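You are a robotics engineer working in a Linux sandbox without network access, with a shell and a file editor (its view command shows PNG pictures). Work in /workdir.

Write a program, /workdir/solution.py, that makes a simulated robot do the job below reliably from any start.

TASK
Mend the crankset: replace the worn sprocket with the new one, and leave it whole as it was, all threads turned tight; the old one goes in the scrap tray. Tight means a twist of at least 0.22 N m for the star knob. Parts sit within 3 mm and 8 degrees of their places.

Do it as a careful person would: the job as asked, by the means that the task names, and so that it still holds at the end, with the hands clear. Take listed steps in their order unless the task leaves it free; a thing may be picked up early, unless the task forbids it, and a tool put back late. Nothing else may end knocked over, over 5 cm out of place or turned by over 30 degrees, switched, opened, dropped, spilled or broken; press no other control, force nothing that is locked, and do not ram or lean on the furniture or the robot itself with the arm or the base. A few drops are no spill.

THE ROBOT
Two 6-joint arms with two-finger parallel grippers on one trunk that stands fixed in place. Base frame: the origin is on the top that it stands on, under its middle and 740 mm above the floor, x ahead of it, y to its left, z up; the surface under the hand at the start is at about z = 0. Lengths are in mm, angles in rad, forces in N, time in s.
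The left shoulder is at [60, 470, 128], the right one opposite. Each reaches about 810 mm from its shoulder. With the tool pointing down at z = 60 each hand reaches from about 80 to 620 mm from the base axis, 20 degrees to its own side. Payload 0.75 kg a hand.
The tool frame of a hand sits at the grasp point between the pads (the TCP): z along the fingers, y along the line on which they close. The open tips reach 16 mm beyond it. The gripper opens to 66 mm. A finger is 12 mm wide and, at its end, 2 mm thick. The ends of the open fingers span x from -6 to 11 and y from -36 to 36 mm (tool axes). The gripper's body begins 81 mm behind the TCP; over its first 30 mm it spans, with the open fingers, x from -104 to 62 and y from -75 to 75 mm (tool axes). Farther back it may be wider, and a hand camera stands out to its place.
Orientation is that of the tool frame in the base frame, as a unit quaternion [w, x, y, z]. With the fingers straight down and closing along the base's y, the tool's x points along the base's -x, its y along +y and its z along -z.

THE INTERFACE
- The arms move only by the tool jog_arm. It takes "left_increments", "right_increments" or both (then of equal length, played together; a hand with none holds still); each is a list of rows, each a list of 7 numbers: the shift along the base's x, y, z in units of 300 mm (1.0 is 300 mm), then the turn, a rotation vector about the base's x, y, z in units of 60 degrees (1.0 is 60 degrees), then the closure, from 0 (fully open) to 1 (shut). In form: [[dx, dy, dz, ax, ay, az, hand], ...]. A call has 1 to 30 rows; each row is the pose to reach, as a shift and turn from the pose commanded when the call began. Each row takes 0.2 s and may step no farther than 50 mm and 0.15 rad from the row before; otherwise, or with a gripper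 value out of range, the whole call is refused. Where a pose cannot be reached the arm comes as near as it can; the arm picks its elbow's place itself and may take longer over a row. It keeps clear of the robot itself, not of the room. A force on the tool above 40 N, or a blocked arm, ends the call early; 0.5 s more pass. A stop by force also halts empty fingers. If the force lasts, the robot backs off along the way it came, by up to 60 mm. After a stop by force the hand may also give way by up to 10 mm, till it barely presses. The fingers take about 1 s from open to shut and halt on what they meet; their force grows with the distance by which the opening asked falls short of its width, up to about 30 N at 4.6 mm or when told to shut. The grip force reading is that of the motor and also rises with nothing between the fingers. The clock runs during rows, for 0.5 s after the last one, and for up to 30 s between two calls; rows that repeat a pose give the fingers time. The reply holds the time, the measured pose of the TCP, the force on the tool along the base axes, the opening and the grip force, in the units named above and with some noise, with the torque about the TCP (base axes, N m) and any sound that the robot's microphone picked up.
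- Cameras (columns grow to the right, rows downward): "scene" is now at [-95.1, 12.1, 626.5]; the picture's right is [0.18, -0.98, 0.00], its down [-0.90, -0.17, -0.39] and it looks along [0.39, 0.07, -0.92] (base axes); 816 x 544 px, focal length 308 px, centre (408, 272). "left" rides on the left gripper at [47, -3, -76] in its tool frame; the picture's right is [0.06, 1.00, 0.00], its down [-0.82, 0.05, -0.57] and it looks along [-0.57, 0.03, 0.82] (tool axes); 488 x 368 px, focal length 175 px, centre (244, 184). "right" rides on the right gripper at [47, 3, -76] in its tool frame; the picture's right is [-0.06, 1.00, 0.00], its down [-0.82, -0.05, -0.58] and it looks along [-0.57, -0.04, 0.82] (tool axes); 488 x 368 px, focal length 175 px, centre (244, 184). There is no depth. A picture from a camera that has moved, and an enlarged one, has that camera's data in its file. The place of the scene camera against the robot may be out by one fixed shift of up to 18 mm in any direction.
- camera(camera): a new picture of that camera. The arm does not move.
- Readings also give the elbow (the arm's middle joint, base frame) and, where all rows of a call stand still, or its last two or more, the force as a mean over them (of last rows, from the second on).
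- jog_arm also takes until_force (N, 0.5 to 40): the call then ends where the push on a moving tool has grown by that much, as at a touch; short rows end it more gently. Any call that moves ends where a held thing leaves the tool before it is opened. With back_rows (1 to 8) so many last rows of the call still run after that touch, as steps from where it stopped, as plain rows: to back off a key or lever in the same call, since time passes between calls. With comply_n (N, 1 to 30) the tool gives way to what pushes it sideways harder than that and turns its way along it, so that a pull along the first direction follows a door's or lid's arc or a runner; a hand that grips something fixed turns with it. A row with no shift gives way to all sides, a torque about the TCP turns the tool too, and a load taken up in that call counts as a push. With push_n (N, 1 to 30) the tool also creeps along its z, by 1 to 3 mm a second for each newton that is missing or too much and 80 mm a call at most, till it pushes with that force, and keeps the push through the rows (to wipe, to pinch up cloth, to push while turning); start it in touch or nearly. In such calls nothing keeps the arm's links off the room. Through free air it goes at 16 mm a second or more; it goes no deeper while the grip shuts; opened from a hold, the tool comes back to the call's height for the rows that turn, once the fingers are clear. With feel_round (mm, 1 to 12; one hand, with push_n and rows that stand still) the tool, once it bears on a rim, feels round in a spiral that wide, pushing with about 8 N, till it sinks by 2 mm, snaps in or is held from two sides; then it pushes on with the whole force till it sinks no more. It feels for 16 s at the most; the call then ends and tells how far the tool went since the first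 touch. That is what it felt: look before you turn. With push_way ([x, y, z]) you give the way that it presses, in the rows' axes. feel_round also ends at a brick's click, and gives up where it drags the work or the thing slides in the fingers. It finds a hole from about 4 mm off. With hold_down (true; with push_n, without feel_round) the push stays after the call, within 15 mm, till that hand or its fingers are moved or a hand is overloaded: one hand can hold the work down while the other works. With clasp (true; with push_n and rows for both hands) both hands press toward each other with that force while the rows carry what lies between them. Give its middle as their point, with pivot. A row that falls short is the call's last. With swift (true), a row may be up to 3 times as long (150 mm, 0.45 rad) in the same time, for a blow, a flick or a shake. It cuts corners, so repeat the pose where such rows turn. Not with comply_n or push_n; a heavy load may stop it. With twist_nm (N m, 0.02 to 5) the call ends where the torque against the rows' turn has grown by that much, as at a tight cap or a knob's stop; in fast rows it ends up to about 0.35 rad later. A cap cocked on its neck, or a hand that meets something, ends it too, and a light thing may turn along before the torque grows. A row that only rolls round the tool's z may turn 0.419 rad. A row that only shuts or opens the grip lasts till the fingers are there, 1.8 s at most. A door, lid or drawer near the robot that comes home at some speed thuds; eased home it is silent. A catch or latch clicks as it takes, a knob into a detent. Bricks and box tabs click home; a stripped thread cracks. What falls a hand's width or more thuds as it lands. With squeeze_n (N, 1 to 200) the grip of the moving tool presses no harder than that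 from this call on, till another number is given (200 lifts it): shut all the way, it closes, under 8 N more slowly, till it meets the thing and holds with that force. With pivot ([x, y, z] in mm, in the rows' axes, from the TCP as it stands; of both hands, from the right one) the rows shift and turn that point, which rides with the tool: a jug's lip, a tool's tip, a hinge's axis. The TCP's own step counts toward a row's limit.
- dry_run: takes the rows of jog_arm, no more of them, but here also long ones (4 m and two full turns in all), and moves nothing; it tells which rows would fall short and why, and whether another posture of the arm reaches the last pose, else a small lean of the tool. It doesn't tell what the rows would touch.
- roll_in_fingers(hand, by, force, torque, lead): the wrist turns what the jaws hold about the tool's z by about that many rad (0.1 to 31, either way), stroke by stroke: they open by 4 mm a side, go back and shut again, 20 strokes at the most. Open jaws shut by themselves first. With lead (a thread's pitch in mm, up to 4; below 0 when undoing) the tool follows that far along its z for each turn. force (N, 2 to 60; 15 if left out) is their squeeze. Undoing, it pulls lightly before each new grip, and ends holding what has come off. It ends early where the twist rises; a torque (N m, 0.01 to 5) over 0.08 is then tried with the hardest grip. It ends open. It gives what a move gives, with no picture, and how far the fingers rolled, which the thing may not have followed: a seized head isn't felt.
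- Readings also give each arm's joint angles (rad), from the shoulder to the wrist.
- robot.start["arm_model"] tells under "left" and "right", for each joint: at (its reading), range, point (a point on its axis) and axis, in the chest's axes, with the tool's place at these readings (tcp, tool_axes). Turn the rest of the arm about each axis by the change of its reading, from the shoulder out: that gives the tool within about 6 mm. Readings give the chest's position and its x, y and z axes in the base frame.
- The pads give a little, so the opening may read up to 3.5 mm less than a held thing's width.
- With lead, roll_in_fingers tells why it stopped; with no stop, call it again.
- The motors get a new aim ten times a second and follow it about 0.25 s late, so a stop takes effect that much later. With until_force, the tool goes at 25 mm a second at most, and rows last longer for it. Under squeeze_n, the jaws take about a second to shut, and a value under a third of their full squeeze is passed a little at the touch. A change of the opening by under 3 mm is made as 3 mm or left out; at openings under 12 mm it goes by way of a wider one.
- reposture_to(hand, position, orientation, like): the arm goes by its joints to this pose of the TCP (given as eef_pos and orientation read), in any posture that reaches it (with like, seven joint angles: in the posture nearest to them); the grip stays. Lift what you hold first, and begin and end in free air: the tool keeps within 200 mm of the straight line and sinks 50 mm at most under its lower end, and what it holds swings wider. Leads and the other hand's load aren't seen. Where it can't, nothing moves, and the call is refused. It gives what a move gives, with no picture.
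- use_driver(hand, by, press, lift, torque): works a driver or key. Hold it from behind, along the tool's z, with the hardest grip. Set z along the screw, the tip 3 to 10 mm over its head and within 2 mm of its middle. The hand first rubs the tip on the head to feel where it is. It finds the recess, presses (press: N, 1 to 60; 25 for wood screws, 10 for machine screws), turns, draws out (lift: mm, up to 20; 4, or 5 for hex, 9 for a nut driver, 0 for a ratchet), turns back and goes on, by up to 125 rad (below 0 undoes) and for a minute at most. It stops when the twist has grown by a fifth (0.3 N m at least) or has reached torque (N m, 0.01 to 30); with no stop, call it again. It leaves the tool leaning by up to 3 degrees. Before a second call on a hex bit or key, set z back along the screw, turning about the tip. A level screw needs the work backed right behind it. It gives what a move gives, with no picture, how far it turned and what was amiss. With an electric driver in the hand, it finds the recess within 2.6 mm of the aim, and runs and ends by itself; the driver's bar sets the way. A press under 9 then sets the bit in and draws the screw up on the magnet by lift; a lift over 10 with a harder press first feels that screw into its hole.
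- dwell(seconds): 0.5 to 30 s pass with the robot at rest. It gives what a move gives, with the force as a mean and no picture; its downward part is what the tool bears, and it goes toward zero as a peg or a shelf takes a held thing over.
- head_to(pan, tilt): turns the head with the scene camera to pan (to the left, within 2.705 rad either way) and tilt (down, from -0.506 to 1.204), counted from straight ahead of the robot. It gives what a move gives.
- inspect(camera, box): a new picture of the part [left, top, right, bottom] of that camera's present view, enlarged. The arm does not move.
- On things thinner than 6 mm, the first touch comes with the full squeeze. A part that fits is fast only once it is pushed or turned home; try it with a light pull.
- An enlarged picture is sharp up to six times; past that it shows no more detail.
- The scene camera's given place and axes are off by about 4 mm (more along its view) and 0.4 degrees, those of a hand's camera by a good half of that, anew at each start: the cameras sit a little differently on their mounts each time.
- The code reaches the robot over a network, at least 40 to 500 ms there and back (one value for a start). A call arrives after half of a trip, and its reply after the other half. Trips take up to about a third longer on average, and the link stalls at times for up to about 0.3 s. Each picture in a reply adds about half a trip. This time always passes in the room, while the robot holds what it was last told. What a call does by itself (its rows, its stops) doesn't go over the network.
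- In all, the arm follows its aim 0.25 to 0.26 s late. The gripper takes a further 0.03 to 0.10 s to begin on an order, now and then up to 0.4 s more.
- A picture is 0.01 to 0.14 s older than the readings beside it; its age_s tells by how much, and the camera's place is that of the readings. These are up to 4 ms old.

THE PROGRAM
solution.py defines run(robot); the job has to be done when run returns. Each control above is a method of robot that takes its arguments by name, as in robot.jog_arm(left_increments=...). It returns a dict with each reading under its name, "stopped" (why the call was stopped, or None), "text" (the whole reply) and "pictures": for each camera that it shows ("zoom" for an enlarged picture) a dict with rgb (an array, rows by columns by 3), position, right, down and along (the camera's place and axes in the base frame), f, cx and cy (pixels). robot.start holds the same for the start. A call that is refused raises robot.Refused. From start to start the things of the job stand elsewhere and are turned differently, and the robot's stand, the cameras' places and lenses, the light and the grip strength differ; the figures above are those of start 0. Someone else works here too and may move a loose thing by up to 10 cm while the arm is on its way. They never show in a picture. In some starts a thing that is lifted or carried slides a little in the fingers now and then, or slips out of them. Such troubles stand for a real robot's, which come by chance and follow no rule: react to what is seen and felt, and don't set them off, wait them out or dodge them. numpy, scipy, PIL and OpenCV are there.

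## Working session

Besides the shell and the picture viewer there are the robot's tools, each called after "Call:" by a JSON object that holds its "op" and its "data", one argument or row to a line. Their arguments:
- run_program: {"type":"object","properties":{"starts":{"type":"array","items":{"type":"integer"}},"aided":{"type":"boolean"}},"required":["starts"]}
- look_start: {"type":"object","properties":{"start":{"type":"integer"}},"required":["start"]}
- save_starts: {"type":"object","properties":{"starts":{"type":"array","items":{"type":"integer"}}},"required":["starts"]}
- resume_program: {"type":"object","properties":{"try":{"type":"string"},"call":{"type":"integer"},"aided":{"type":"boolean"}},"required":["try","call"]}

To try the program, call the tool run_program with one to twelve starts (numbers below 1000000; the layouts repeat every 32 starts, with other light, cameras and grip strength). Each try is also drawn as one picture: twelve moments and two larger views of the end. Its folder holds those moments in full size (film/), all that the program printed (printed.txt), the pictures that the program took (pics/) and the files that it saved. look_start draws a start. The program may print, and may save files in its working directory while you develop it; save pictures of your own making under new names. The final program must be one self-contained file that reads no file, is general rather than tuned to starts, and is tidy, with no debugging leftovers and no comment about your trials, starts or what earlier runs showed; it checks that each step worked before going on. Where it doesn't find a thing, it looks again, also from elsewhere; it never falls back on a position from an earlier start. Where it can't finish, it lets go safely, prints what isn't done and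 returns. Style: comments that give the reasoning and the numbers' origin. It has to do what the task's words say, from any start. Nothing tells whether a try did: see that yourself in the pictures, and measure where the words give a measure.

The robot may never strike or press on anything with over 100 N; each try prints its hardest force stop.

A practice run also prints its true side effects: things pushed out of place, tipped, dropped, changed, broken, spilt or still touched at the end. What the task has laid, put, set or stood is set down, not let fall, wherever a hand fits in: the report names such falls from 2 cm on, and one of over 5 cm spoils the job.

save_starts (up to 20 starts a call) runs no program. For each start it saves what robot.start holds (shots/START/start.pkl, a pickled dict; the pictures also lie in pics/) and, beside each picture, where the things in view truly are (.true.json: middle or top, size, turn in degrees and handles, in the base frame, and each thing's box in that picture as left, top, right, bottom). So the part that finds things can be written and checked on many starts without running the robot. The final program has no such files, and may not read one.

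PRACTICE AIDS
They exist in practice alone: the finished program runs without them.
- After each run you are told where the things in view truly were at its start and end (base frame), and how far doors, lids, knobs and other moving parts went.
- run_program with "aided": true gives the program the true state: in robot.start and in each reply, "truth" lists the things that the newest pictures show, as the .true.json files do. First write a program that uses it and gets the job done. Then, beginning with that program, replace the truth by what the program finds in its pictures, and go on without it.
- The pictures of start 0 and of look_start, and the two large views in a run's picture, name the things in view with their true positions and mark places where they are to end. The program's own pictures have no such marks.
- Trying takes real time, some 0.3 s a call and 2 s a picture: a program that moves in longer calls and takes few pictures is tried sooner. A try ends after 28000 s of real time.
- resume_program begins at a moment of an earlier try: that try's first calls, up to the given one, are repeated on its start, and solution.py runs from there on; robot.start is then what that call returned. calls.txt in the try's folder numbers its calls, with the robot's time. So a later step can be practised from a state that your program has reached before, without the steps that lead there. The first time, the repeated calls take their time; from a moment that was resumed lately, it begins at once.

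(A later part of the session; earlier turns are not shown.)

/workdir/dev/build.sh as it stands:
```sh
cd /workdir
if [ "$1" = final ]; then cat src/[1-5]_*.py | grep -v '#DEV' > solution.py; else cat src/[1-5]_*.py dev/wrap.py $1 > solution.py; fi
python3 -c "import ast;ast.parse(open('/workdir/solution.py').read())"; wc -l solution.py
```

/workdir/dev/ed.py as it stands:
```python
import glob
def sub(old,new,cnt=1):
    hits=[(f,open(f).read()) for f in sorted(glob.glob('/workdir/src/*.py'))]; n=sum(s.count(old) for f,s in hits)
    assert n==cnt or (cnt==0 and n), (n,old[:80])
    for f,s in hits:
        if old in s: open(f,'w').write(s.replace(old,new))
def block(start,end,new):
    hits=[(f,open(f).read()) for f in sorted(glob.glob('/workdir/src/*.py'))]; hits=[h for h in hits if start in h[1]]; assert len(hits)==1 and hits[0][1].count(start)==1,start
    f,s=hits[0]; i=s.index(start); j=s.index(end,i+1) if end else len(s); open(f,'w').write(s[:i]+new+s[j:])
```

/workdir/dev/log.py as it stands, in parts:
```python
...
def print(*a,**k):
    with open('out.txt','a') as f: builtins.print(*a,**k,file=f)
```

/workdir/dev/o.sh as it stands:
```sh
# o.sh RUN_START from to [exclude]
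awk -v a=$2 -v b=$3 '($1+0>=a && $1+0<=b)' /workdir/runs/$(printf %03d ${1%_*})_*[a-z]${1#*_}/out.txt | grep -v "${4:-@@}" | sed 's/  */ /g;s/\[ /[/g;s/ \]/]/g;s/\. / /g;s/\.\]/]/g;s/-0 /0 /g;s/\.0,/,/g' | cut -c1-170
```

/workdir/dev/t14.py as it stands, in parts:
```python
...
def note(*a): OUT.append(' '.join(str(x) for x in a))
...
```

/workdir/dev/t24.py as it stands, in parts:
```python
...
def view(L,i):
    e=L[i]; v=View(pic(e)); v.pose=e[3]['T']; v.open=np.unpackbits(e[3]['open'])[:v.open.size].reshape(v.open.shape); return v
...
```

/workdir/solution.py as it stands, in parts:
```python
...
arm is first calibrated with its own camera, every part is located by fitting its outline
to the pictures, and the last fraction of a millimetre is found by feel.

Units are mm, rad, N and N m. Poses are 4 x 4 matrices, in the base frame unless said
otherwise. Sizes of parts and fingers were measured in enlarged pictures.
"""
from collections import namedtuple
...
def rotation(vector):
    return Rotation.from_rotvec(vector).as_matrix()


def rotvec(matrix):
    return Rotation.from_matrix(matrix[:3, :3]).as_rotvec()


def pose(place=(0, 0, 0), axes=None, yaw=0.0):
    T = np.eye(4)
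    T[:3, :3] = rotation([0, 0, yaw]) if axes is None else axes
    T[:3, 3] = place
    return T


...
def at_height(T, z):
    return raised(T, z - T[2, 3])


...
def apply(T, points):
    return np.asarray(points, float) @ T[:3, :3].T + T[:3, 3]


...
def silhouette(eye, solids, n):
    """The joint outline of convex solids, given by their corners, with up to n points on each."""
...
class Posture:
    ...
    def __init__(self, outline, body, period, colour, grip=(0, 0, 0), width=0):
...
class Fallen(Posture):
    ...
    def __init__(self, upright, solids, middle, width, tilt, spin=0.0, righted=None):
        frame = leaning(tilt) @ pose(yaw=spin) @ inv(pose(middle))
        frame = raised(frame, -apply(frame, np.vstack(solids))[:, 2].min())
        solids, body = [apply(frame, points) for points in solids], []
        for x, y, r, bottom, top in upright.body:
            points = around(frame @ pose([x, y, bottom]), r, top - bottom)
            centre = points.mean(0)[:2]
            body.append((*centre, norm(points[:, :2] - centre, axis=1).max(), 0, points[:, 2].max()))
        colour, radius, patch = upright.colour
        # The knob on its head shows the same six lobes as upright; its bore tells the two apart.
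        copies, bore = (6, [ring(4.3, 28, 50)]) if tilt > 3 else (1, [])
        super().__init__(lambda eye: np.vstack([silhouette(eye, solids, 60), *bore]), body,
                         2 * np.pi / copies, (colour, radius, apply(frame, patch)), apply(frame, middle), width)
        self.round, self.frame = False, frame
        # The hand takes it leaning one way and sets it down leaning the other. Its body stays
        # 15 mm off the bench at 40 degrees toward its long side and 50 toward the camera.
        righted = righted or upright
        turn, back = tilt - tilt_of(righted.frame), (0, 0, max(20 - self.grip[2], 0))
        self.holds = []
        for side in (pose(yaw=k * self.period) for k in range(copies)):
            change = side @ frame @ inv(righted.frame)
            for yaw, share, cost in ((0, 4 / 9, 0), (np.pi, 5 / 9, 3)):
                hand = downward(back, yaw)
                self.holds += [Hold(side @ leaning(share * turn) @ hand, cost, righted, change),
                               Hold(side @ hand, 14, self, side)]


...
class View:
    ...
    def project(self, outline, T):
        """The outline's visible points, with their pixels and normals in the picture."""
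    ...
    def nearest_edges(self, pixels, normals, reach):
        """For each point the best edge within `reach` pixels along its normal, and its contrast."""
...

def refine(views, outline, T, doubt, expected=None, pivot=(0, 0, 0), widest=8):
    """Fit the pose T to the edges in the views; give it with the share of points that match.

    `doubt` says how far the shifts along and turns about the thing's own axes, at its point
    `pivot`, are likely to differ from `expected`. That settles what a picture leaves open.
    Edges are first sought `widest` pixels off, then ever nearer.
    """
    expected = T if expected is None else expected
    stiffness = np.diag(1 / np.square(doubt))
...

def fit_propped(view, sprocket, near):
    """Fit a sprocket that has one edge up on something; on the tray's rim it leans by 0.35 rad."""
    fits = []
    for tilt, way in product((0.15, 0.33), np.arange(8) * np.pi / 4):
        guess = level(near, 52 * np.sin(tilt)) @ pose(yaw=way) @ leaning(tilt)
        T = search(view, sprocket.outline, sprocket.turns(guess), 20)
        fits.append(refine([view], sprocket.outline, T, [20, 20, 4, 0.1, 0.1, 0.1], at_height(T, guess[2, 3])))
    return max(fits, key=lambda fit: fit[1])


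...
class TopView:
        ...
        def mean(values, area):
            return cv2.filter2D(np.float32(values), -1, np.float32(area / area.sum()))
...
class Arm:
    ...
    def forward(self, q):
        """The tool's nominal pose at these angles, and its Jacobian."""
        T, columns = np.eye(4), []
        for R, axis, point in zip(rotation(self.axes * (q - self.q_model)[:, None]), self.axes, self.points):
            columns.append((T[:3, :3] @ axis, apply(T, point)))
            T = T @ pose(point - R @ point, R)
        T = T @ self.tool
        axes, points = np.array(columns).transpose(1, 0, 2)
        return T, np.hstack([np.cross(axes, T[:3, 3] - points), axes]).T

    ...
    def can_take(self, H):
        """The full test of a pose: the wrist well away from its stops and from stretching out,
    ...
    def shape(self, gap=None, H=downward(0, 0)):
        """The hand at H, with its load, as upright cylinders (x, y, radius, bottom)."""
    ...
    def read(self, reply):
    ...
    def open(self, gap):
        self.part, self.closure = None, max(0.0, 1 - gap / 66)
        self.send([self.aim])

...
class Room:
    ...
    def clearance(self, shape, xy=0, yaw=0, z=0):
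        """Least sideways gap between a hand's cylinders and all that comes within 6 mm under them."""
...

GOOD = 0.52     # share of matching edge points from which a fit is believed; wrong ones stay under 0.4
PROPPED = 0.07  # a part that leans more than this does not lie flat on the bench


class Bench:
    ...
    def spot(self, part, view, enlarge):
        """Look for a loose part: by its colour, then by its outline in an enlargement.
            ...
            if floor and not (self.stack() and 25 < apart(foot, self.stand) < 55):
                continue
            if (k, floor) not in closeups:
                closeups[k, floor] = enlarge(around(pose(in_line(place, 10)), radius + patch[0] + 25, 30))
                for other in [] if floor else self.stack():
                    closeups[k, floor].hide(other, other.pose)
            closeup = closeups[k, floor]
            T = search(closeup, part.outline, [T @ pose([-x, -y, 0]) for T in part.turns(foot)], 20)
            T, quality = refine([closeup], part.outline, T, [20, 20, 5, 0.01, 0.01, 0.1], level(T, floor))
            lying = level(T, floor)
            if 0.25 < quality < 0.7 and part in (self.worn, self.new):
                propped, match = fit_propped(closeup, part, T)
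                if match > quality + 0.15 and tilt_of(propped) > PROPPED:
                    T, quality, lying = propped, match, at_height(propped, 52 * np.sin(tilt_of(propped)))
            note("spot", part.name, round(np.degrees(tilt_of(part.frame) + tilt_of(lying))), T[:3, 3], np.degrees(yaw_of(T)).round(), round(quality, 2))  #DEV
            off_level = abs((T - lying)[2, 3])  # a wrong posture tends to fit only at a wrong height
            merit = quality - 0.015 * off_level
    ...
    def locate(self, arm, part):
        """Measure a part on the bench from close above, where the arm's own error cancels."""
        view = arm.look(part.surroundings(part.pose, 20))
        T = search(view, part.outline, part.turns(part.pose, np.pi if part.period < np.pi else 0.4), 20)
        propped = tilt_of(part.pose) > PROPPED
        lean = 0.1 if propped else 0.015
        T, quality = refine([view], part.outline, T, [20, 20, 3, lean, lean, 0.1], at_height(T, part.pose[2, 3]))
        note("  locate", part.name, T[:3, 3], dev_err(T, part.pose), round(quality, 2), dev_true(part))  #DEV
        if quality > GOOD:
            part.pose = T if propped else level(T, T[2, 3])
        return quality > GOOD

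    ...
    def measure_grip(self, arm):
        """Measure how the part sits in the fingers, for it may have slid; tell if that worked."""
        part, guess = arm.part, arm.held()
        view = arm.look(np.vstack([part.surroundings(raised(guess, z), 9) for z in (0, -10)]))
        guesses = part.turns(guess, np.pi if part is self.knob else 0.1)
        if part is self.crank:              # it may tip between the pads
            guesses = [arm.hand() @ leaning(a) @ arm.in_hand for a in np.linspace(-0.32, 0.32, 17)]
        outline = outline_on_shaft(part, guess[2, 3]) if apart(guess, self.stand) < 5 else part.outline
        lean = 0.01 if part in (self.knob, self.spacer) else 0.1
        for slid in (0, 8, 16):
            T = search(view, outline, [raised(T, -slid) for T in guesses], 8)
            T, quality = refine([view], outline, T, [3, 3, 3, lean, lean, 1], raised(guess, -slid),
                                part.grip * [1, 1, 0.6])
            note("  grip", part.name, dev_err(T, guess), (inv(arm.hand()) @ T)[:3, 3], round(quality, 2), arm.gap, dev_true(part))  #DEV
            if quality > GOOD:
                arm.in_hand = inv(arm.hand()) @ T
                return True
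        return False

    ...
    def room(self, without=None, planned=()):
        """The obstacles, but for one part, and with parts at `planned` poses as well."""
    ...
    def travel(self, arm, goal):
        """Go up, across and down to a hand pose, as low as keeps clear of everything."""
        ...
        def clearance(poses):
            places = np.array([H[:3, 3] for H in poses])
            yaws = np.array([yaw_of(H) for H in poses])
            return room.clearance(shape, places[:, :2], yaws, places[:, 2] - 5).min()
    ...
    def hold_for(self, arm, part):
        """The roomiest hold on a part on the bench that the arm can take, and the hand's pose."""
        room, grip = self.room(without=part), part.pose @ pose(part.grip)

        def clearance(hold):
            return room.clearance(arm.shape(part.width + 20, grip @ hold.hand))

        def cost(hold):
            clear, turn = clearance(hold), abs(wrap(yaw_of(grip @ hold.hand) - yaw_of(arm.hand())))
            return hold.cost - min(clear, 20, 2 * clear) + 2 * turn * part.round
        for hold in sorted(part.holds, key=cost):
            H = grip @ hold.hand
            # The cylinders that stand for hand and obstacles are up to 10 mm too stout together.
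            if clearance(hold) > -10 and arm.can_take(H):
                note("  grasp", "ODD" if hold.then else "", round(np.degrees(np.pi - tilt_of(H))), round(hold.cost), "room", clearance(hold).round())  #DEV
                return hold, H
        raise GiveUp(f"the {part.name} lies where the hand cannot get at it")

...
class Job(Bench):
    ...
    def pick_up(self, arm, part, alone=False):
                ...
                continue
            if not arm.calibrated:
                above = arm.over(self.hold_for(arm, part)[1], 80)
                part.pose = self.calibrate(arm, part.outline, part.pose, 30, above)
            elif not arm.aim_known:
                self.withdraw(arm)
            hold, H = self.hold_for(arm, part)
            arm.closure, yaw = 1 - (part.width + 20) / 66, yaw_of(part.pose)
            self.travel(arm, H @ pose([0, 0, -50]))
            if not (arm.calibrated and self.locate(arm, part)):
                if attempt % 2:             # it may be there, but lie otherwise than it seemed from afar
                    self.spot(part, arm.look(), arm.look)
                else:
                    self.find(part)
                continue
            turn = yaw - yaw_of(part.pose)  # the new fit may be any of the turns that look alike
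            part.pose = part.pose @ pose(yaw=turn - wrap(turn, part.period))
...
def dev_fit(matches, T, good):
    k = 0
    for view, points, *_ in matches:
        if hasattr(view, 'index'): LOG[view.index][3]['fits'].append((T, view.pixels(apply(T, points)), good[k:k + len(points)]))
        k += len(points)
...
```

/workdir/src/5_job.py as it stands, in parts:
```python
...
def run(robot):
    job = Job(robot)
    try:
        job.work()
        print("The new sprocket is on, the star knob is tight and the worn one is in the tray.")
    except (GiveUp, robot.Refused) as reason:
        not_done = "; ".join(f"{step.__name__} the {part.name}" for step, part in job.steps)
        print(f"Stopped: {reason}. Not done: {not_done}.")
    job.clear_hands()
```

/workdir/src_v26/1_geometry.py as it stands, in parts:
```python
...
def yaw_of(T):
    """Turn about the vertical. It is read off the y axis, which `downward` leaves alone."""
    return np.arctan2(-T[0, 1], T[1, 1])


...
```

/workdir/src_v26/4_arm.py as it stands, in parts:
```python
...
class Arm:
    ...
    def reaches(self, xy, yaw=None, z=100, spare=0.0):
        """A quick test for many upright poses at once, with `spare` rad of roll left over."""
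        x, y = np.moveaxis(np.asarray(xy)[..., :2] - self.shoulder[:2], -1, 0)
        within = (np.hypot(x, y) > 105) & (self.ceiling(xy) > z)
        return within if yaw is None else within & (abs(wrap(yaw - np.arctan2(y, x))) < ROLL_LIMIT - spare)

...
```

```bash
cd /workdir/dev; grep -h BREAK ../runs/027_*/out.txt | cut -c1-200; bash o.sh 27_2 140 165 | tail -22; echo; bash o.sh 27_10 135 160 | tail -20; grep -h STOPPED ../runs/027_start10/out.txt | cut -c1-400
```

```text
389 BREAK after -0.39 -0.07 [-0.05, -0.34, -0.39, -0.38, -0.33, -0.33, -0.35, -0.29, -0.29, -0.27, -0.27, -0.22, -0.26, -0.22, -0.22, -0.18, -0.19, -0.22, -0.14, -0.14, -0.13, -0.09, -0.08, -0.06, -0.
398 BREAK after -0.35 -0.09 [-0.08, -0.25, -0.34, -0.35, -0.35, -0.35, -0.34, -0.24, -0.28, -0.27, -0.21, -0.21, -0.23, -0.24, -0.27, -0.26, -0.25, -0.21, -0.1, -0.13, -0.1, -0.07, -0.08, -0.1, -0.05,
468 BREAK after -0.45 -0.11 [-0.06, -0.31, -0.39, -0.43, -0.45, -0.42, -0.37, -0.38, -0.33, -0.34, -0.34, -0.31, -0.3, -0.34, -0.29, -0.27, -0.26, -0.21, -0.2, -0.23, -0.16, -0.13, -0.14, -0.11, -0.06
414 BREAK after -0.37 -0.11 [-0.08, -0.25, -0.37, -0.37, -0.33, -0.34, -0.34, -0.3, -0.3, -0.31, -0.27, -0.27, -0.27, -0.26, -0.21, -0.18, -0.25, -0.18, -0.19, -0.23, -0.14, -0.14, -0.08, -0.11, -0.13
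415 BREAK after -0.43 -0.10500000000000001 [-0.03, -0.15, -0.34, -0.43, -0.41, -0.41, -0.38, -0.4, -0.34, -0.28, -0.29, -0.26, -0.28, -0.27, -0.24, -0.31, -0.25, -0.24, -0.23, -0.2, -0.22, -0.1, -0.11
365 BREAK after -0.33 -0.07 [-0.04, -0.21, -0.33, -0.32, -0.32, -0.29, -0.29, -0.28, -0.27, -0.27, -0.26, -0.23, -0.27, -0.24, -0.23, -0.18, -0.18, -0.18, -0.15, -0.12, -0.1, -0.09, -0.07, -0.07, -0.0
418 BREAK after -0.37 -0.065 [-0.06, -0.18, -0.33, -0.37, -0.36, -0.36, -0.35, -0.35, -0.34, -0.3, -0.27, -0.31, -0.31, -0.24, -0.25, -0.26, -0.21, -0.21, -0.2, -0.18, -0.13, -0.08, -0.1, -0.07, -0.06
140 STOPPED stopped in row 19 (left hand): the force on the tool passed its limit at 48 N (the readings are from after the stop); the commanded pose is now the measured o
140 travel [219 177 46] 0.0 z 104.0 2 12 12
142 grip star knob [-1.3 0 -0.4 -0.5 0 -21.5] [1.2 0.2 21.3] 0.95 40.0 T[214, 179, 37.0],130,2
149 reach 5 [1.5 -0.6 -2 -0.7 0.5 1.5] [-2 4 1]
150 lower 5 [2.8 -2.4 6.5 -1 0.1 1.6] [0 0 6]
151 lower 5 [3.6 -3.7 6.7 -1.4 -0.2 1.5] [0 1 18]
155 locate star knob [222.3 173.1 0.4] [-0.5 0.6 0.4 0.2 -0.1 0.6] 0.97 T[217, 174, 14.0],131,0
155 travel [295 470 315] 65.0 z 315.0 2 12 12
161 aim [12.6 4.8 0] [[-7.1 -15 15 -3.9 -13 -37.2]

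135 travel [-42 159 48] 0.0 z 153.0 2 12 12
137 INJECT [-52.5 159.6 30.7]
137 LOST star knob [-39.2 159.7 47]
139 travel [295 470 315] 108.0 z 315.0 2 12 12
143 spot star knob 180 [32.6 147.3 1.3] -7.0 0.99
144 grasp ODD 40 0 room -5.0
144 travel [48 111 55] -67.0 z 316.0 2 12 12
146 STOPPED None ["left hand out of reach, approached as far as the arm can: row 22 (row 22: the arm would meet the robot's body; short by 9.0 mm and 0.035 rad)"] [48 111
146 travel [48 111 55] -67.0 z 124.0 2 12 12
148 STOPPED None ["left hand out of reach, approached as far as the arm can: row 17 (row 17: the arm would meet the robot's body; short by 4.0 mm and 0.035 rad)"] [47.6 1
148 travel [295 470 315] 25.0 z 315.0 2 12 12
154 aim [8.1 -9.1 0] [[-25.1 -15.8 9.8 -0.2 -11.8 -19.6]
146 STOPPED None ["left hand out of reach, approached as far as the arm can: row 22 (row 22: the arm would meet the robot's body; short by 9.0 mm and 0.035 rad)"] [ 48.  111.9  63.8] [ -6.4  37.2 -16.3   8.8  -3.5 -12.3]
148 STOPPED None ["left hand out of reach, approached as far as the arm can: row 17 (row 17: the arm would meet the robot's body; short by 4.0 mm and 0.035 rad)"] [ 47.6 110.2  59.1] [-10.2  64.6 -55.4  15.1  67.9 -12. ]
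```

```bash
cd /workdir/dev; bash o.sh 27_2 128 140 | tail -12; grep -h STOPPED ../runs/027_start2/out.txt | sed 's/the commanded pose.*\[\]//' | cut -c1-400; grep -h "spot for" ../runs/027_start2/out.txt
```

```text
132 undo -1 40.5 [-0.3 -0.5 1.5 -0.5 0.8] [-1 -1 6] -0.04
133 pull 4.7 [0 -3 -5]
134 shut star knob 40.5 [0 -3 -4]
136 travel [219 177 73] 0.0 z 168.0 2 12 12
138 STOPPED stopped in row 15 (left hand): the force on the tool passed its limit at 46 N (the readings are from after the stop); the commanded pose is now the measured o
138 travel [219 177 73] 0.0 z 163.0 2 12 12
140 STOPPED stopped in row 19 (left hand): the force on the tool passed its limit at 48 N (the readings are from after the stop); the commanded pose is now the measured o
140 travel [219 177 46] 0.0 z 104.0 2 12 12
138 STOPPED stopped in row 15 (left hand): the force on the tool passed its limit at 46 N (the readings are from after the stop);  [218.9 173.1 103.2] [  34.   114.1   49.1 -105.3  -14.2  266.7]
140 STOPPED stopped in row 19 (left hand): the force on the tool passed its limit at 48 N (the readings are from after the stop);  [221.7 171.3 104.4] [  48.4  115.7   57.2 -114.7   -3.   246. ]
25 spot for star knob [219. 177.] 0.0 29.0 42.0
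```

View /workdir/runs/027_start2/film.png

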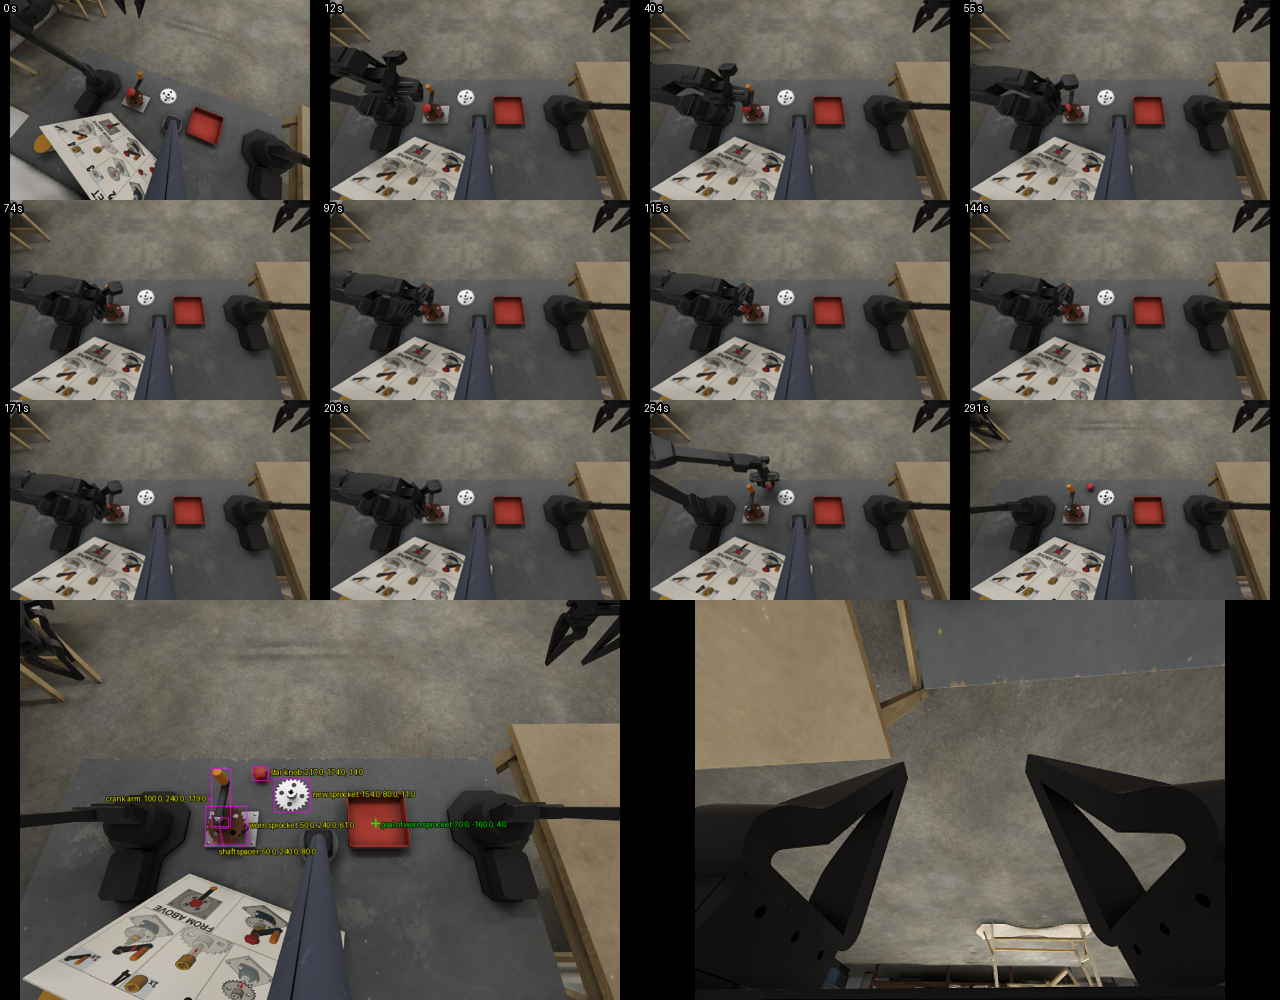

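```bash
cd /workdir/dev; cat > e28.py <<'EOF'
from ed import *
sub('''            return room.clearance(arm.shape(part.width + 20, grip @ hold.hand))
''','''            H, gap = grip @ hold.hand, part.width + 20
            return room.clearance(arm.shape(gap, H) + arm.shape(gap, H @ APPROACH))
''')
sub('''            if clearance(hold) > -10 and arm.can_take(H):''','''            if clearance(hold) > -10 and arm.can_take(H) and arm.can_take(H @ APPROACH):''')
sub('''            self.travel(arm, H @ pose([0, 0, -50]))''','''            self.travel(arm, H @ APPROACH)''')
sub('''GOOD = 0.52     # share of matching edge points from which a fit is believed; wrong ones stay under 0.4
PROPPED = 0.07  # a part that leans more than this does not lie flat on the bench
''','''GOOD = 0.52                     # a fit is believed if more than about half its edge points match
PROPPED = 0.07                  # a part that leans more than this does not lie flat on the bench
APPROACH = pose([0, 0, -50])    # from this far back the hand's camera sees a whole part
''')
EOF
python3 e28.py; bash build.sh final; cd ..; python3 -m pyflakes solution.py; awk 'length>108 {print FILENAME":"FNR": "length": "$0}' solution.py | cut -c1-170
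```

```text
1819 solution.py
solution.py:293: 112:                          2 * np.pi / copies, (colour, radius, apply(frame, patch)), apply(frame, middle), width)
solution.py:527: 111:         fits.append(refine([view], sprocket.outline, T, [20, 20, 4, 0.1, 0.1, 0.1], at_height(T, guess[2, 3])))
solution.py:676: 109:         for R, axis, point in zip(rotation(self.axes * (q - self.q_model)[:, None]), self.axes, self.points):
solution.py:818: 109:         """The hand's pose that puts its part on a spot. With a round part the hand takes the spot's turn."""
solution.py:995: 110:         x = least_squares(misses, np.r_[self.errors, np.zeros(4)], x_scale=sizes, loss="soft_l1", f_scale=2).x
solution.py:1085: 109:                 T, quality = refine([view], outline, T, [20, 20, 20, 0.005, 0.005, 0.1], level(T), widest=16)
solution.py:1189: 113:         T, quality = refine([view], part.outline, T, [20, 20, 3, lean, lean, 0.1], at_height(T, part.pose[2, 3]))
solution.py:1384: 109:         usable = np.all([least >= 2] + [arm.reaches(xy, yaws + yaw_of(H), spare=0.3) for H in hands], axis=0)
python3.13: No module named pyflakes
```

```bash
cd /workdir/dev; cat > e29.py <<'EOF'
from ed import *
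sub('''        super().__init__(lambda eye: np.vstack([silhouette(eye, solids, 60), *bore]), body,
                         2 * np.pi / copies, (colour, radius, apply(frame, patch)), apply(frame, middle), width)
''','''        super().__init__(lambda eye: np.vstack([silhouette(eye, solids, 60), *bore]), body,
                         2 * np.pi / copies, (colour, radius, apply(frame, patch)),
                         apply(frame, middle), width)
''')
sub('''        fits.append(refine([view], sprocket.outline, T, [20, 20, 4, 0.1, 0.1, 0.1], at_height(T, guess[2, 3])))
''','''        expected = at_height(T, guess[2, 3])
        fits.append(refine(view, sprocket.outline, T, [20, 20, 4, 0.1, 0.1, 0.1], expected))
''')
sub('''        T, columns = np.eye(4), []
        for R, axis, point in zip(rotation(self.axes * (q - self.q_model)[:, None]), self.axes, self.points):
''','''        T, columns, turns = np.eye(4), [], rotation(self.axes * (q - self.q_model)[:, None])
        for R, axis, point in zip(turns, self.axes, self.points):
''')
sub('''"""The hand's pose that puts its part on a spot. With a round part the hand takes the spot's turn."""''',
'''"""The hand's pose that puts its part on a spot. With a round part it takes the spot's turn."""''')
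sub('''        x = least_squares(misses, np.r_[self.errors, np.zeros(4)], x_scale=sizes, loss="soft_l1", f_scale=2).x
''','''        x = np.r_[self.errors, np.zeros(4)]
        x = least_squares(misses, x, x_scale=sizes, loss="soft_l1", f_scale=2).x
''')
sub('''        lean = 0.1 if propped else 0.015
        T, quality = refine([view], part.outline, T, [20, 20, 3, lean, lean, 0.1], at_height(T, part.pose[2, 3]))
''','''        lean, expected = 0.1 if propped else 0.015, at_height(T, part.pose[2, 3])
        T, quality = refine([view], part.outline, T, [20, 20, 3, lean, lean, 0.1], expected)
''')
sub('refine([view],','refine(view,',0); sub('refine([closeup],','refine(closeup,',0)
sub('''                                part.grip * [1, 1, 0.6])''','''                                part.grip * [1, 1, 0.6])''')
block('def refine(views','def fit_propped','''def refine(view, outline, T, doubt, expected=None, pivot=(0, 0, 0), widest=8):
    """Fit the pose T to the edges in the view; give it with the share of points that match.

    `doubt` says how far the shifts along and turns about the thing's own axes, at its point
    `pivot`, are likely to differ from `expected`. That settles what a picture leaves open.
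    Edges are first sought `widest` pixels off, then ever nearer.
    """
    expected = T if expected is None else expected
    stiffness = np.diag(1 / np.square(doubt))
    to_pivot = pose(pivot)

    def misses(trial):
        return ((found - view.pixels(apply(trial, points))) * normals).sum(1)
    for reach in [r for r in (24, 16, 12, 10, 8, 6, 4, 3, 2, 2) if r <= widest]:
        points, pixels, normals = view.project(outline, T)
        if len(points) < 20:
            return T, 0.0
        found, contrast = view.nearest_edges(pixels, normals, reach)
        for _ in range(4):                  # Gauss-Newton steps, in which stray edges count for little
            miss = misses(T)
            J = np.column_stack([(miss - misses(T @ pose(0.01 * e))) / 0.01 for e in np.eye(3)])
            J = np.hstack([J, np.cross(points - pivot, J)])
            weight = np.minimum(contrast / 0.4, 1) / (1 + (miss / (0.3 * reach)) ** 2) ** 2
            weight /= (0.5 * reach) ** 2
            back = inv(T @ to_pivot) @ expected @ to_pivot
            step = np.linalg.solve(J.T @ (J * weight[:, None]) + stiffness,
                                   J.T @ (weight * miss) + stiffness @ np.r_[back[:3, 3], rotvec(back)])
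            T = T @ to_pivot @ pose(step[:3], rotation(step[3:])) @ inv(to_pivot)
    dev_fit([(view, points)], T, (contrast > 0) & (abs(misses(T)) < 1))  #DEV
    return T, np.mean((contrast > 0) & (abs(misses(T)) < 1))


''')
sub('''to the pictures, and the last fraction of a millimetre is found by feel.
''','''to the pictures, and the last fraction of a millimetre is found by feel.

A part that has been moved, or has slipped from the fingers, is looked for again and stood
upright if need be; the step then goes on from wherever the part is.
''')
EOF
python3 e29.py; bash build.sh final; cd ..; grep -n "refine(" solution.py | grep -v "refine(view,\|refine(closeup,"; awk 'length>108' solution.py; cat > dev/lint.py <<'EOF'
import ast,builtins,re,collections
s=open('/workdir/solution.py').read(); t=ast.parse(s)
loads=collections.Counter(n.id for n in ast.walk(t) if isinstance(n,ast.Name) and isinstance(n.ctx,ast.Load))
attrs=collections.Counter(n.attr for n in ast.walk(t) if isinstance(n,ast.Attribute) and isinstance(n.ctx,ast.Load))
for n in ast.walk(t):
    if isinstance(n,(ast.FunctionDef,ast.ClassDef)) and not loads[n.name] and not attrs[n.name] and not n.name.startswith('__'): print('unused def',n.name)
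    if isinstance(n,ast.Attribute) and isinstance(n.ctx,ast.Store) and not attrs[n.attr]: print('unused attr',n.attr)
    if isinstance(n,ast.FunctionDef):
        st={m.id for m in ast.walk(n) if isinstance(m,ast.Name) and isinstance(m.ctx,ast.Store)}|{a.arg for a in n.args.args}
        ld={m.id for m in ast.walk(n) if isinstance(m,ast.Name) and isinstance(m.ctx,ast.Load)}
        for v in st-ld-{'_','self'}: print('unused local',n.name,v)
top=set()
for n in t.body:
    if isinstance(n,ast.Assign):
        for m in ast.walk(n.targets[0]):
            if isinstance(m,ast.Name) and not loads[m.id]: print('unused const',m.id)
import symtable
g={}; exec(s,g)
def walk(tab):
    for sym in tab.get_symbols():
        if sym.is_global() and sym.is_referenced() and sym.get_name() not in g and not hasattr(builtins,sym.get_name()): print('undefined',tab.get_name(),sym.get_name())
    for c in tab.get_children(): walk(c)
walk(symtable.symtable(s,'s','exec'))
print('force' in attrs, re.findall(r'note\(|dev_|truth|open\([\'"]',s))
EOF
python3 dev/lint.py; grep -c Warn runs/02[1357]_*/printed.txt | grep -v ":0"
```

```text
1819 solution.py
        usable = np.all([least >= 2] + [arm.reaches(xy, yaws + yaw_of(H), spare=0.3) for H in hands], axis=0)
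unused local tray_outline eye
unused def run
undefined top inset
undefined top z
undefined top x
undefined top y
False []
```

```bash
cd /workdir/dev; cat > e30.py <<'EOF'
from ed import *
sub('''        usable = np.all([least >= 2] + [arm.reaches(xy, yaws + yaw_of(H), spare=0.3) for H in hands], axis=0)
''','''        reached = [arm.reaches(xy, yaws + yaw_of(H), spare=0.3) for H in hands]
        usable = (least >= 2) & np.all(reached, axis=0)
''')
sub('''    except (GiveUp, robot.Refused) as reason:
        not_done''','''    except Exception as reason:             # whatever it was, the hands must still let go safely
        not_done''')
sub('''        print(f"Stopped: {reason}. Not done: {not_done}.")
''','''        print(f"Stopped: {reason}. Not done: {not_done}.")
        note(traceback.format_exc())  #DEV
''')
EOF
python3 e30.py; bash build.sh
```

```text
1901 solution.py
```

Call:
{"op": "run_program", "data": {
  "starts": [100,101,102,103,104,105,106,107,108,109,110,111]
}}

```text
start 100: the program ran to its end; ended at 957 s after 536 calls; force stops 0; side effects: none; picture: runs/028_start100/film.png
truly, at the start (base frame, mm): new sprocket middle [165.0, 46.0, 11.0], turned -145.0 degrees; shaft spacer middle [100.0, 190.0, 80.0], turned 90.0 degrees; crank arm middle [148.0, 190.0, 122.0], turned 0.0 degrees; star knob middle [100.0, 190.0, 119.0], turned 90.0 degrees; worn sprocket middle [100.0, 190.0, 61.0], turned 90.0 degrees; scrap tray top [120.0, -210.0, 4.0], turned 90.0 degrees; scrap tray middle [120.0, -210.0, 16.0], turned 90.0 degrees
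truly, at the end (base frame, mm): new sprocket middle [100.0, 190.0, 61.0], turned 180.0 degrees; shaft spacer middle [100.0, 190.0, 80.0], turned 90.0 degrees; crank arm middle [148.0, 189.0, 122.0], turned -1.0 degrees; star knob middle [100.0, 190.0, 119.0], turned -165.0 degrees; worn sprocket middle [118.0, -212.0, 15.0], turned 91.0 degrees; scrap tray top [120.0, -209.0, 4.0], turned 90.0 degrees; scrap tray middle [120.0, -209.0, 16.0], turned 90.0 degrees
The new sprocket is on, the star knob is tight and the worn one is in the tray.
calls 537 time 956.8 cpu 21

start 101: the program ran to its end; ended at 1048 s after 583 calls; force stops 0; side effects: none; picture: runs/028_start101/film.png
truly, at the start (base frame, mm): new sprocket middle [194.0, 68.0, 11.0], turned 98.0 degrees; shaft spacer middle [100.0, 240.0, 80.0], turned 90.0 degrees; crank arm middle [148.0, 240.0, 122.0], turned 0.0 degrees; star knob middle [100.0, 240.0, 119.0], turned 90.0 degrees; worn sprocket middle [100.0, 240.0, 61.0], turned 90.0 degrees; scrap tray top [120.0, -160.0, 4.0], turned 90.0 degrees
truly, at the end (base frame, mm): new sprocket middle [100.0, 240.0, 61.0], turned 90.0 degrees; shaft spacer middle [100.0, 240.0, 80.0], turned 90.0 degrees; crank arm middle [148.0, 239.0, 122.0], turned -2.0 degrees; star knob middle [100.0, 240.0, 119.0], turned 168.0 degrees; worn sprocket middle [118.0, -159.0, 15.0], turned 90.0 degrees; scrap tray top [120.0, -160.0, 4.0], turned 90.0 degrees
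The new sprocket is on, the star knob is tight and the worn one is in the tray.
calls 584 time 1047.4 cpu 22

start 102: the program ran to its end; ended at 1320 s after 713 calls; force stops 0; side effects: none; picture: runs/028_start102/film.png
truly, at the start (base frame, mm): new sprocket middle [152.0, 24.0, 11.0], turned 152.0 degrees; shaft spacer middle [100.0, 190.0, 80.0], turned 90.0 degrees; crank arm middle [148.0, 190.0, 122.0], turned 0.0 degrees; star knob middle [100.0, 190.0, 119.0], turned 90.0 degrees; worn sprocket middle [100.0, 190.0, 61.0], turned 90.0 degrees; scrap tray top [120.0, -210.0, 4.0], turned 90.0 degrees; scrap tray middle [120.0, -210.0, 16.0], turned 90.0 degrees
truly, at the end (base frame, mm): new sprocket middle [100.0, 190.0, 61.0], turned -180.0 degrees; shaft spacer middle [100.0, 190.0, 80.0], turned 90.0 degrees; crank arm middle [148.0, 189.0, 122.0], turned -2.0 degrees; star knob middle [100.0, 190.0, 119.0], turned 151.0 degrees; worn sprocket middle [117.0, -212.0, 15.0], turned 90.0 degrees; scrap tray top [117.0, -190.0, 4.0], turned 94.0 degrees
The new sprocket is on, the star knob is tight and the worn one is in the tray.
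calls 714 time 1320.0 cpu 118

start 103: the program ran to its end; ended at 890 s after 584 calls; force stops 0; side effects: none; picture: runs/028_start103/film.png
truly, at the start (base frame, mm): new sprocket middle [230.0, 0.0, 11.0], turned -85.0 degrees; shaft spacer middle [100.0, 140.0, 80.0], turned 90.0 degrees; crank arm middle [148.0, 140.0, 122.0], turned 0.0 degrees; star knob middle [100.0, 140.0, 119.0], turned 90.0 degrees; worn sprocket middle [100.0, 140.0, 61.0], turned 90.0 degrees; scrap tray top [120.0, -260.0, 4.0], turned 90.0 degrees; scrap tray middle [120.0, -260.0, 16.0], turned 90.0 degrees
truly, at the end (base frame, mm): new sprocket middle [100.0, 140.0, 61.0], turned -90.0 degrees; shaft spacer middle [100.0, 140.0, 80.0], turned 91.0 degrees; crank arm middle [148.0, 139.0, 122.0], turned -2.0 degrees; star knob middle [100.0, 140.0, 119.0], turned -148.0 degrees; worn sprocket middle [118.0, -260.0, 15.0], turned 89.0 degrees; scrap tray top [120.0, -259.0, 4.0], turned 90.0 degrees; scrap tray middle [120.0, -259.0, 16.0], turned 90.0 degrees
The new sprocket is on, the star knob is tight and the worn one is in the tray.
calls 585 time 890.1 cpu 21

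start 104: the program ran to its end; ended at 1093 s after 595 calls; force stops 0; side effects: none; picture: runs/028_start104/film.png
truly, at the start (base frame, mm): new sprocket middle [149.0, -34.0, 11.0], turned -82.0 degrees; shaft spacer middle [150.0, -240.0, 80.0], turned -90.0 degrees; crank arm middle [102.0, -240.0, 122.0], turned -180.0 degrees; star knob middle [150.0, -240.0, 119.0], turned -90.0 degrees; worn sprocket middle [150.0, -240.0, 61.0], turned -90.0 degrees; scrap tray top [130.0, 160.0, 4.0], turned -90.0 degrees; sealed grease tub middle [520.0, -520.0, 30.0], turned -103.0 degrees
truly, at the end (base frame, mm): new sprocket middle [150.0, -240.0, 61.0], turned -90.0 degrees; shaft spacer middle [150.0, -240.0, 80.0], turned -90.0 degrees; crank arm middle [102.0, -238.0, 122.0], turned 177.0 degrees; star knob middle [150.0, -240.0, 119.0], turned -27.0 degrees; worn sprocket middle [132.0, 161.0, 15.0], turned -180.0 degrees; scrap tray top [130.0, 160.0, 4.0], turned -90.0 degrees; sealed grease tub middle [520.0, -520.0, 30.0], turned -103.0 degrees
The new sprocket is on, the star knob is tight and the worn one is in the tray.
calls 596 time 1092.7 cpu 28

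start 105: the program ran to its end; ended at 713 s after 370 calls; force stops 2, the hardest at 46 N; side effects: none; picture: runs/028_start105/film.png
truly, at the start (base frame, mm): new sprocket middle [154.0, 240.0, 11.0], turned -67.0 degrees; shaft spacer middle [0.0, 190.0, 80.0], turned 90.0 degrees; crank arm middle [48.0, 190.0, 122.0], turned 0.0 degrees; star knob middle [0.0, 190.0, 119.0], turned 90.0 degrees; worn sprocket middle [0.0, 190.0, 61.0], turned 90.0 degrees; scrap tray top [20.0, -210.0, 4.0], turned 90.0 degrees
truly, at the end (base frame, mm): new sprocket middle [0.0, 190.0, 61.0], turned -90.0 degrees; shaft spacer middle [0.0, 190.0, 80.0], turned 90.0 degrees; crank arm middle [52.0, 189.0, 119.0], turned 0.0 degrees; star knob middle [130.0, 156.0, 14.0], turned 154.0 degrees; worn sprocket middle [129.0, 53.0, 11.0], turned 90.0 degrees; scrap tray top [20.0, -210.0, 4.0], turned 90.0 degrees
Stopped: the left arm's way is blocked. Not done: fit the star knob; scrap the worn sprocket.
calls 371 time 712.8 cpu 18

start 106: the program ran to its end; ended at 867 s after 548 calls; force stops 0; side effects: none; picture: runs/028_start106/film.png
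truly, at the start (base frame, mm): new sprocket middle [159.0, 72.0, 11.0], turned 16.0 degrees; shaft spacer middle [50.0, 240.0, 80.0], turned 90.0 degrees; crank arm middle [98.0, 240.0, 122.0], turned 0.0 degrees; star knob middle [50.0, 240.0, 119.0], turned 90.0 degrees; worn sprocket middle [50.0, 240.0, 61.0], turned 90.0 degrees; scrap tray top [70.0, -160.0, 4.0], turned 90.0 degrees
truly, at the end (base frame, mm): new sprocket middle [50.0, 240.0, 61.0], turned 1.0 degrees; shaft spacer middle [50.0, 240.0, 80.0], turned 91.0 degrees; crank arm middle [98.0, 239.0, 122.0], turned -2.0 degrees; star knob middle [50.0, 240.0, 119.0], turned 166.0 degrees; worn sprocket middle [68.0, -159.0, 15.0], turned 89.0 degrees; scrap tray top [70.0, -159.0, 4.0], turned 90.0 degrees
The new sprocket is on, the star knob is tight and the worn one is in the tray.
calls 549 time 866.6 cpu 20

start 107: the program ran to its end; ended at 1093 s after 575 calls; force stops 0; side effects: none; picture: runs/028_start107/film.png
truly, at the start (base frame, mm): new sprocket middle [256.0, 109.0, 11.0], turned -153.0 degrees; shaft spacer middle [100.0, 190.0, 80.0], turned 90.0 degrees; crank arm middle [148.0, 190.0, 122.0], turned 0.0 degrees; star knob middle [100.0, 190.0, 119.0], turned 90.0 degrees; worn sprocket middle [100.0, 190.0, 61.0], turned 90.0 degrees; scrap tray top [120.0, -210.0, 4.0], turned 90.0 degrees; scrap tray middle [120.0, -210.0, 16.0], turned 90.0 degrees
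truly, at the end (base frame, mm): new sprocket middle [100.0, 190.0, 61.0], turned 180.0 degrees; shaft spacer middle [100.0, 190.0, 80.0], turned 90.0 degrees; crank arm middle [148.0, 189.0, 122.0], turned -2.0 degrees; star knob middle [100.0, 190.0, 119.0], turned -166.0 degrees; worn sprocket middle [118.0, -211.0, 15.0], turned 91.0 degrees; scrap tray top [120.0, -210.0, 4.0], turned 90.0 degrees; scrap tray middle [120.0, -210.0, 16.0], turned 90.0 degrees
The new sprocket is on, the star knob is tight and the worn one is in the tray.
calls 576 time 1092.6 cpu 24

start 108: the program ran to its end; ended at 987 s after 605 calls; force stops 0; side effects: none; picture: runs/028_start108/film.png
truly, at the start (base frame, mm): new sprocket middle [210.0, -30.0, 11.0], turned -37.0 degrees; shaft spacer middle [150.0, -240.0, 80.0], turned -90.0 degrees; crank arm middle [102.0, -240.0, 122.0], turned -180.0 degrees; star knob middle [150.0, -240.0, 119.0], turned -90.0 degrees; worn sprocket middle [150.0, -240.0, 61.0], turned -90.0 degrees; scrap tray top [130.0, 160.0, 4.0], turned -90.0 degrees; leaflet middle [439.0, -108.0, 133.0], turned -99.0 degrees; sealed grease tub middle [520.0, -520.0, 30.0], turned -103.0 degrees
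truly, at the end (base frame, mm): new sprocket middle [150.0, -240.0, 61.0], turned 0.0 degrees; shaft spacer middle [150.0, -240.0, 80.0], turned -90.0 degrees; crank arm middle [102.0, -238.0, 122.0], turned 177.0 degrees; star knob middle [150.0, -240.0, 119.0], turned 23.0 degrees; worn sprocket middle [131.0, 163.0, 15.0], turned -92.0 degrees; scrap tray top [130.0, 159.0, 4.0], turned -90.0 degrees; sealed grease tub middle [520.0, -520.0, 30.0], turned -103.0 degrees
The new sprocket is on, the star knob is tight and the worn one is in the tray.
calls 606 time 987.1 cpu 24

start 109: the program ran to its end; ended at 882 s after 582 calls; force stops 0; side effects: none; picture: runs/028_start109/film.png
truly, at the start (base frame, mm): new sprocket middle [192.0, 0.0, 11.0], turned -111.0 degrees; shaft spacer middle [100.0, 190.0, 80.0], turned 90.0 degrees; crank arm middle [148.0, 190.0, 122.0], turned 0.0 degrees; star knob middle [100.0, 190.0, 119.0], turned 90.0 degrees; worn sprocket middle [100.0, 190.0, 61.0], turned 90.0 degrees; scrap tray top [120.0, -210.0, 4.0], turned 90.0 degrees; scrap tray middle [120.0, -210.0, 16.0], turned 90.0 degrees
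truly, at the end (base frame, mm): new sprocket middle [100.0, 190.0, 61.0], turned -90.0 degrees; shaft spacer middle [100.0, 190.0, 80.0], turned 90.0 degrees; crank arm middle [148.0, 188.0, 122.0], turned -3.0 degrees; star knob middle [100.0, 190.0, 119.0], turned -148.0 degrees; worn sprocket middle [117.0, -210.0, 15.0], turned 90.0 degrees; scrap tray top [120.0, -209.0, 4.0], turned 90.0 degrees; scrap tray middle [120.0, -209.0, 16.0], turned 90.0 degrees
The new sprocket is on, the star knob is tight and the worn one is in the tray.
calls 583 time 882.2 cpu 21

start 110: the program ran to its end; ended at 1046 s after 679 calls; force stops 0; side effects: none; picture: runs/028_start110/film.png
truly, at the start (base frame, mm): new sprocket middle [133.0, 122.0, 11.0], turned -93.0 degrees; shaft spacer middle [0.0, 240.0, 80.0], turned 90.0 degrees; crank arm middle [48.0, 240.0, 122.0], turned 0.0 degrees; star knob middle [0.0, 240.0, 119.0], turned 90.0 degrees; worn sprocket middle [0.0, 240.0, 61.0], turned 90.0 degrees; scrap tray top [20.0, -160.0, 4.0], turned 90.0 degrees
truly, at the end (base frame, mm): new sprocket middle [0.0, 240.0, 61.0], turned 179.0 degrees; shaft spacer middle [0.0, 240.0, 80.0], turned -90.0 degrees; crank arm middle [48.0, 238.0, 122.0], turned -3.0 degrees; star knob middle [0.0, 240.0, 119.0], turned -148.0 degrees; worn sprocket middle [18.0, -159.0, 15.0], turned 91.0 degrees; scrap tray top [20.0, -160.0, 4.0], turned 90.0 degrees
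The new sprocket is on, the star knob is tight and the worn one is in the tray.
calls 680 time 1046.1 cpu 33

start 111: the program ran to its end; ended at 950 s after 594 calls; force stops 0; side effects: none; picture: runs/028_start111/film.png
truly, at the start (base frame, mm): new sprocket middle [23.0, -168.0, 11.0], turned -89.0 degrees; shaft spacer middle [150.0, -240.0, 80.0], turned -90.0 degrees; crank arm middle [102.0, -240.0, 122.0], turned -180.0 degrees; star knob middle [150.0, -240.0, 119.0], turned -90.0 degrees; worn sprocket middle [150.0, -240.0, 61.0], turned -90.0 degrees; scrap tray top [130.0, 160.0, 4.0], turned -90.0 degrees; sealed grease tub middle [520.0, -520.0, 30.0], turned -103.0 degrees
truly, at the end (base frame, mm): new sprocket middle [150.0, -240.0, 61.0], turned -90.0 degrees; shaft spacer middle [150.0, -240.0, 80.0], turned 0.0 degrees; crank arm middle [102.0, -238.0, 122.0], turned 178.0 degrees; star knob middle [150.0, -240.0, 119.0], turned 78.0 degrees; worn sprocket middle [130.0, 159.0, 15.0], turned -92.0 degrees; scrap tray top [130.0, 159.0, 4.0], turned -90.0 degrees; sealed grease tub middle [520.0, -520.0, 30.0], turned -103.0 degrees
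The new sprocket is on, the star knob is tight and the worn one is in the tray.
calls 595 time 949.6 cpu 34
```

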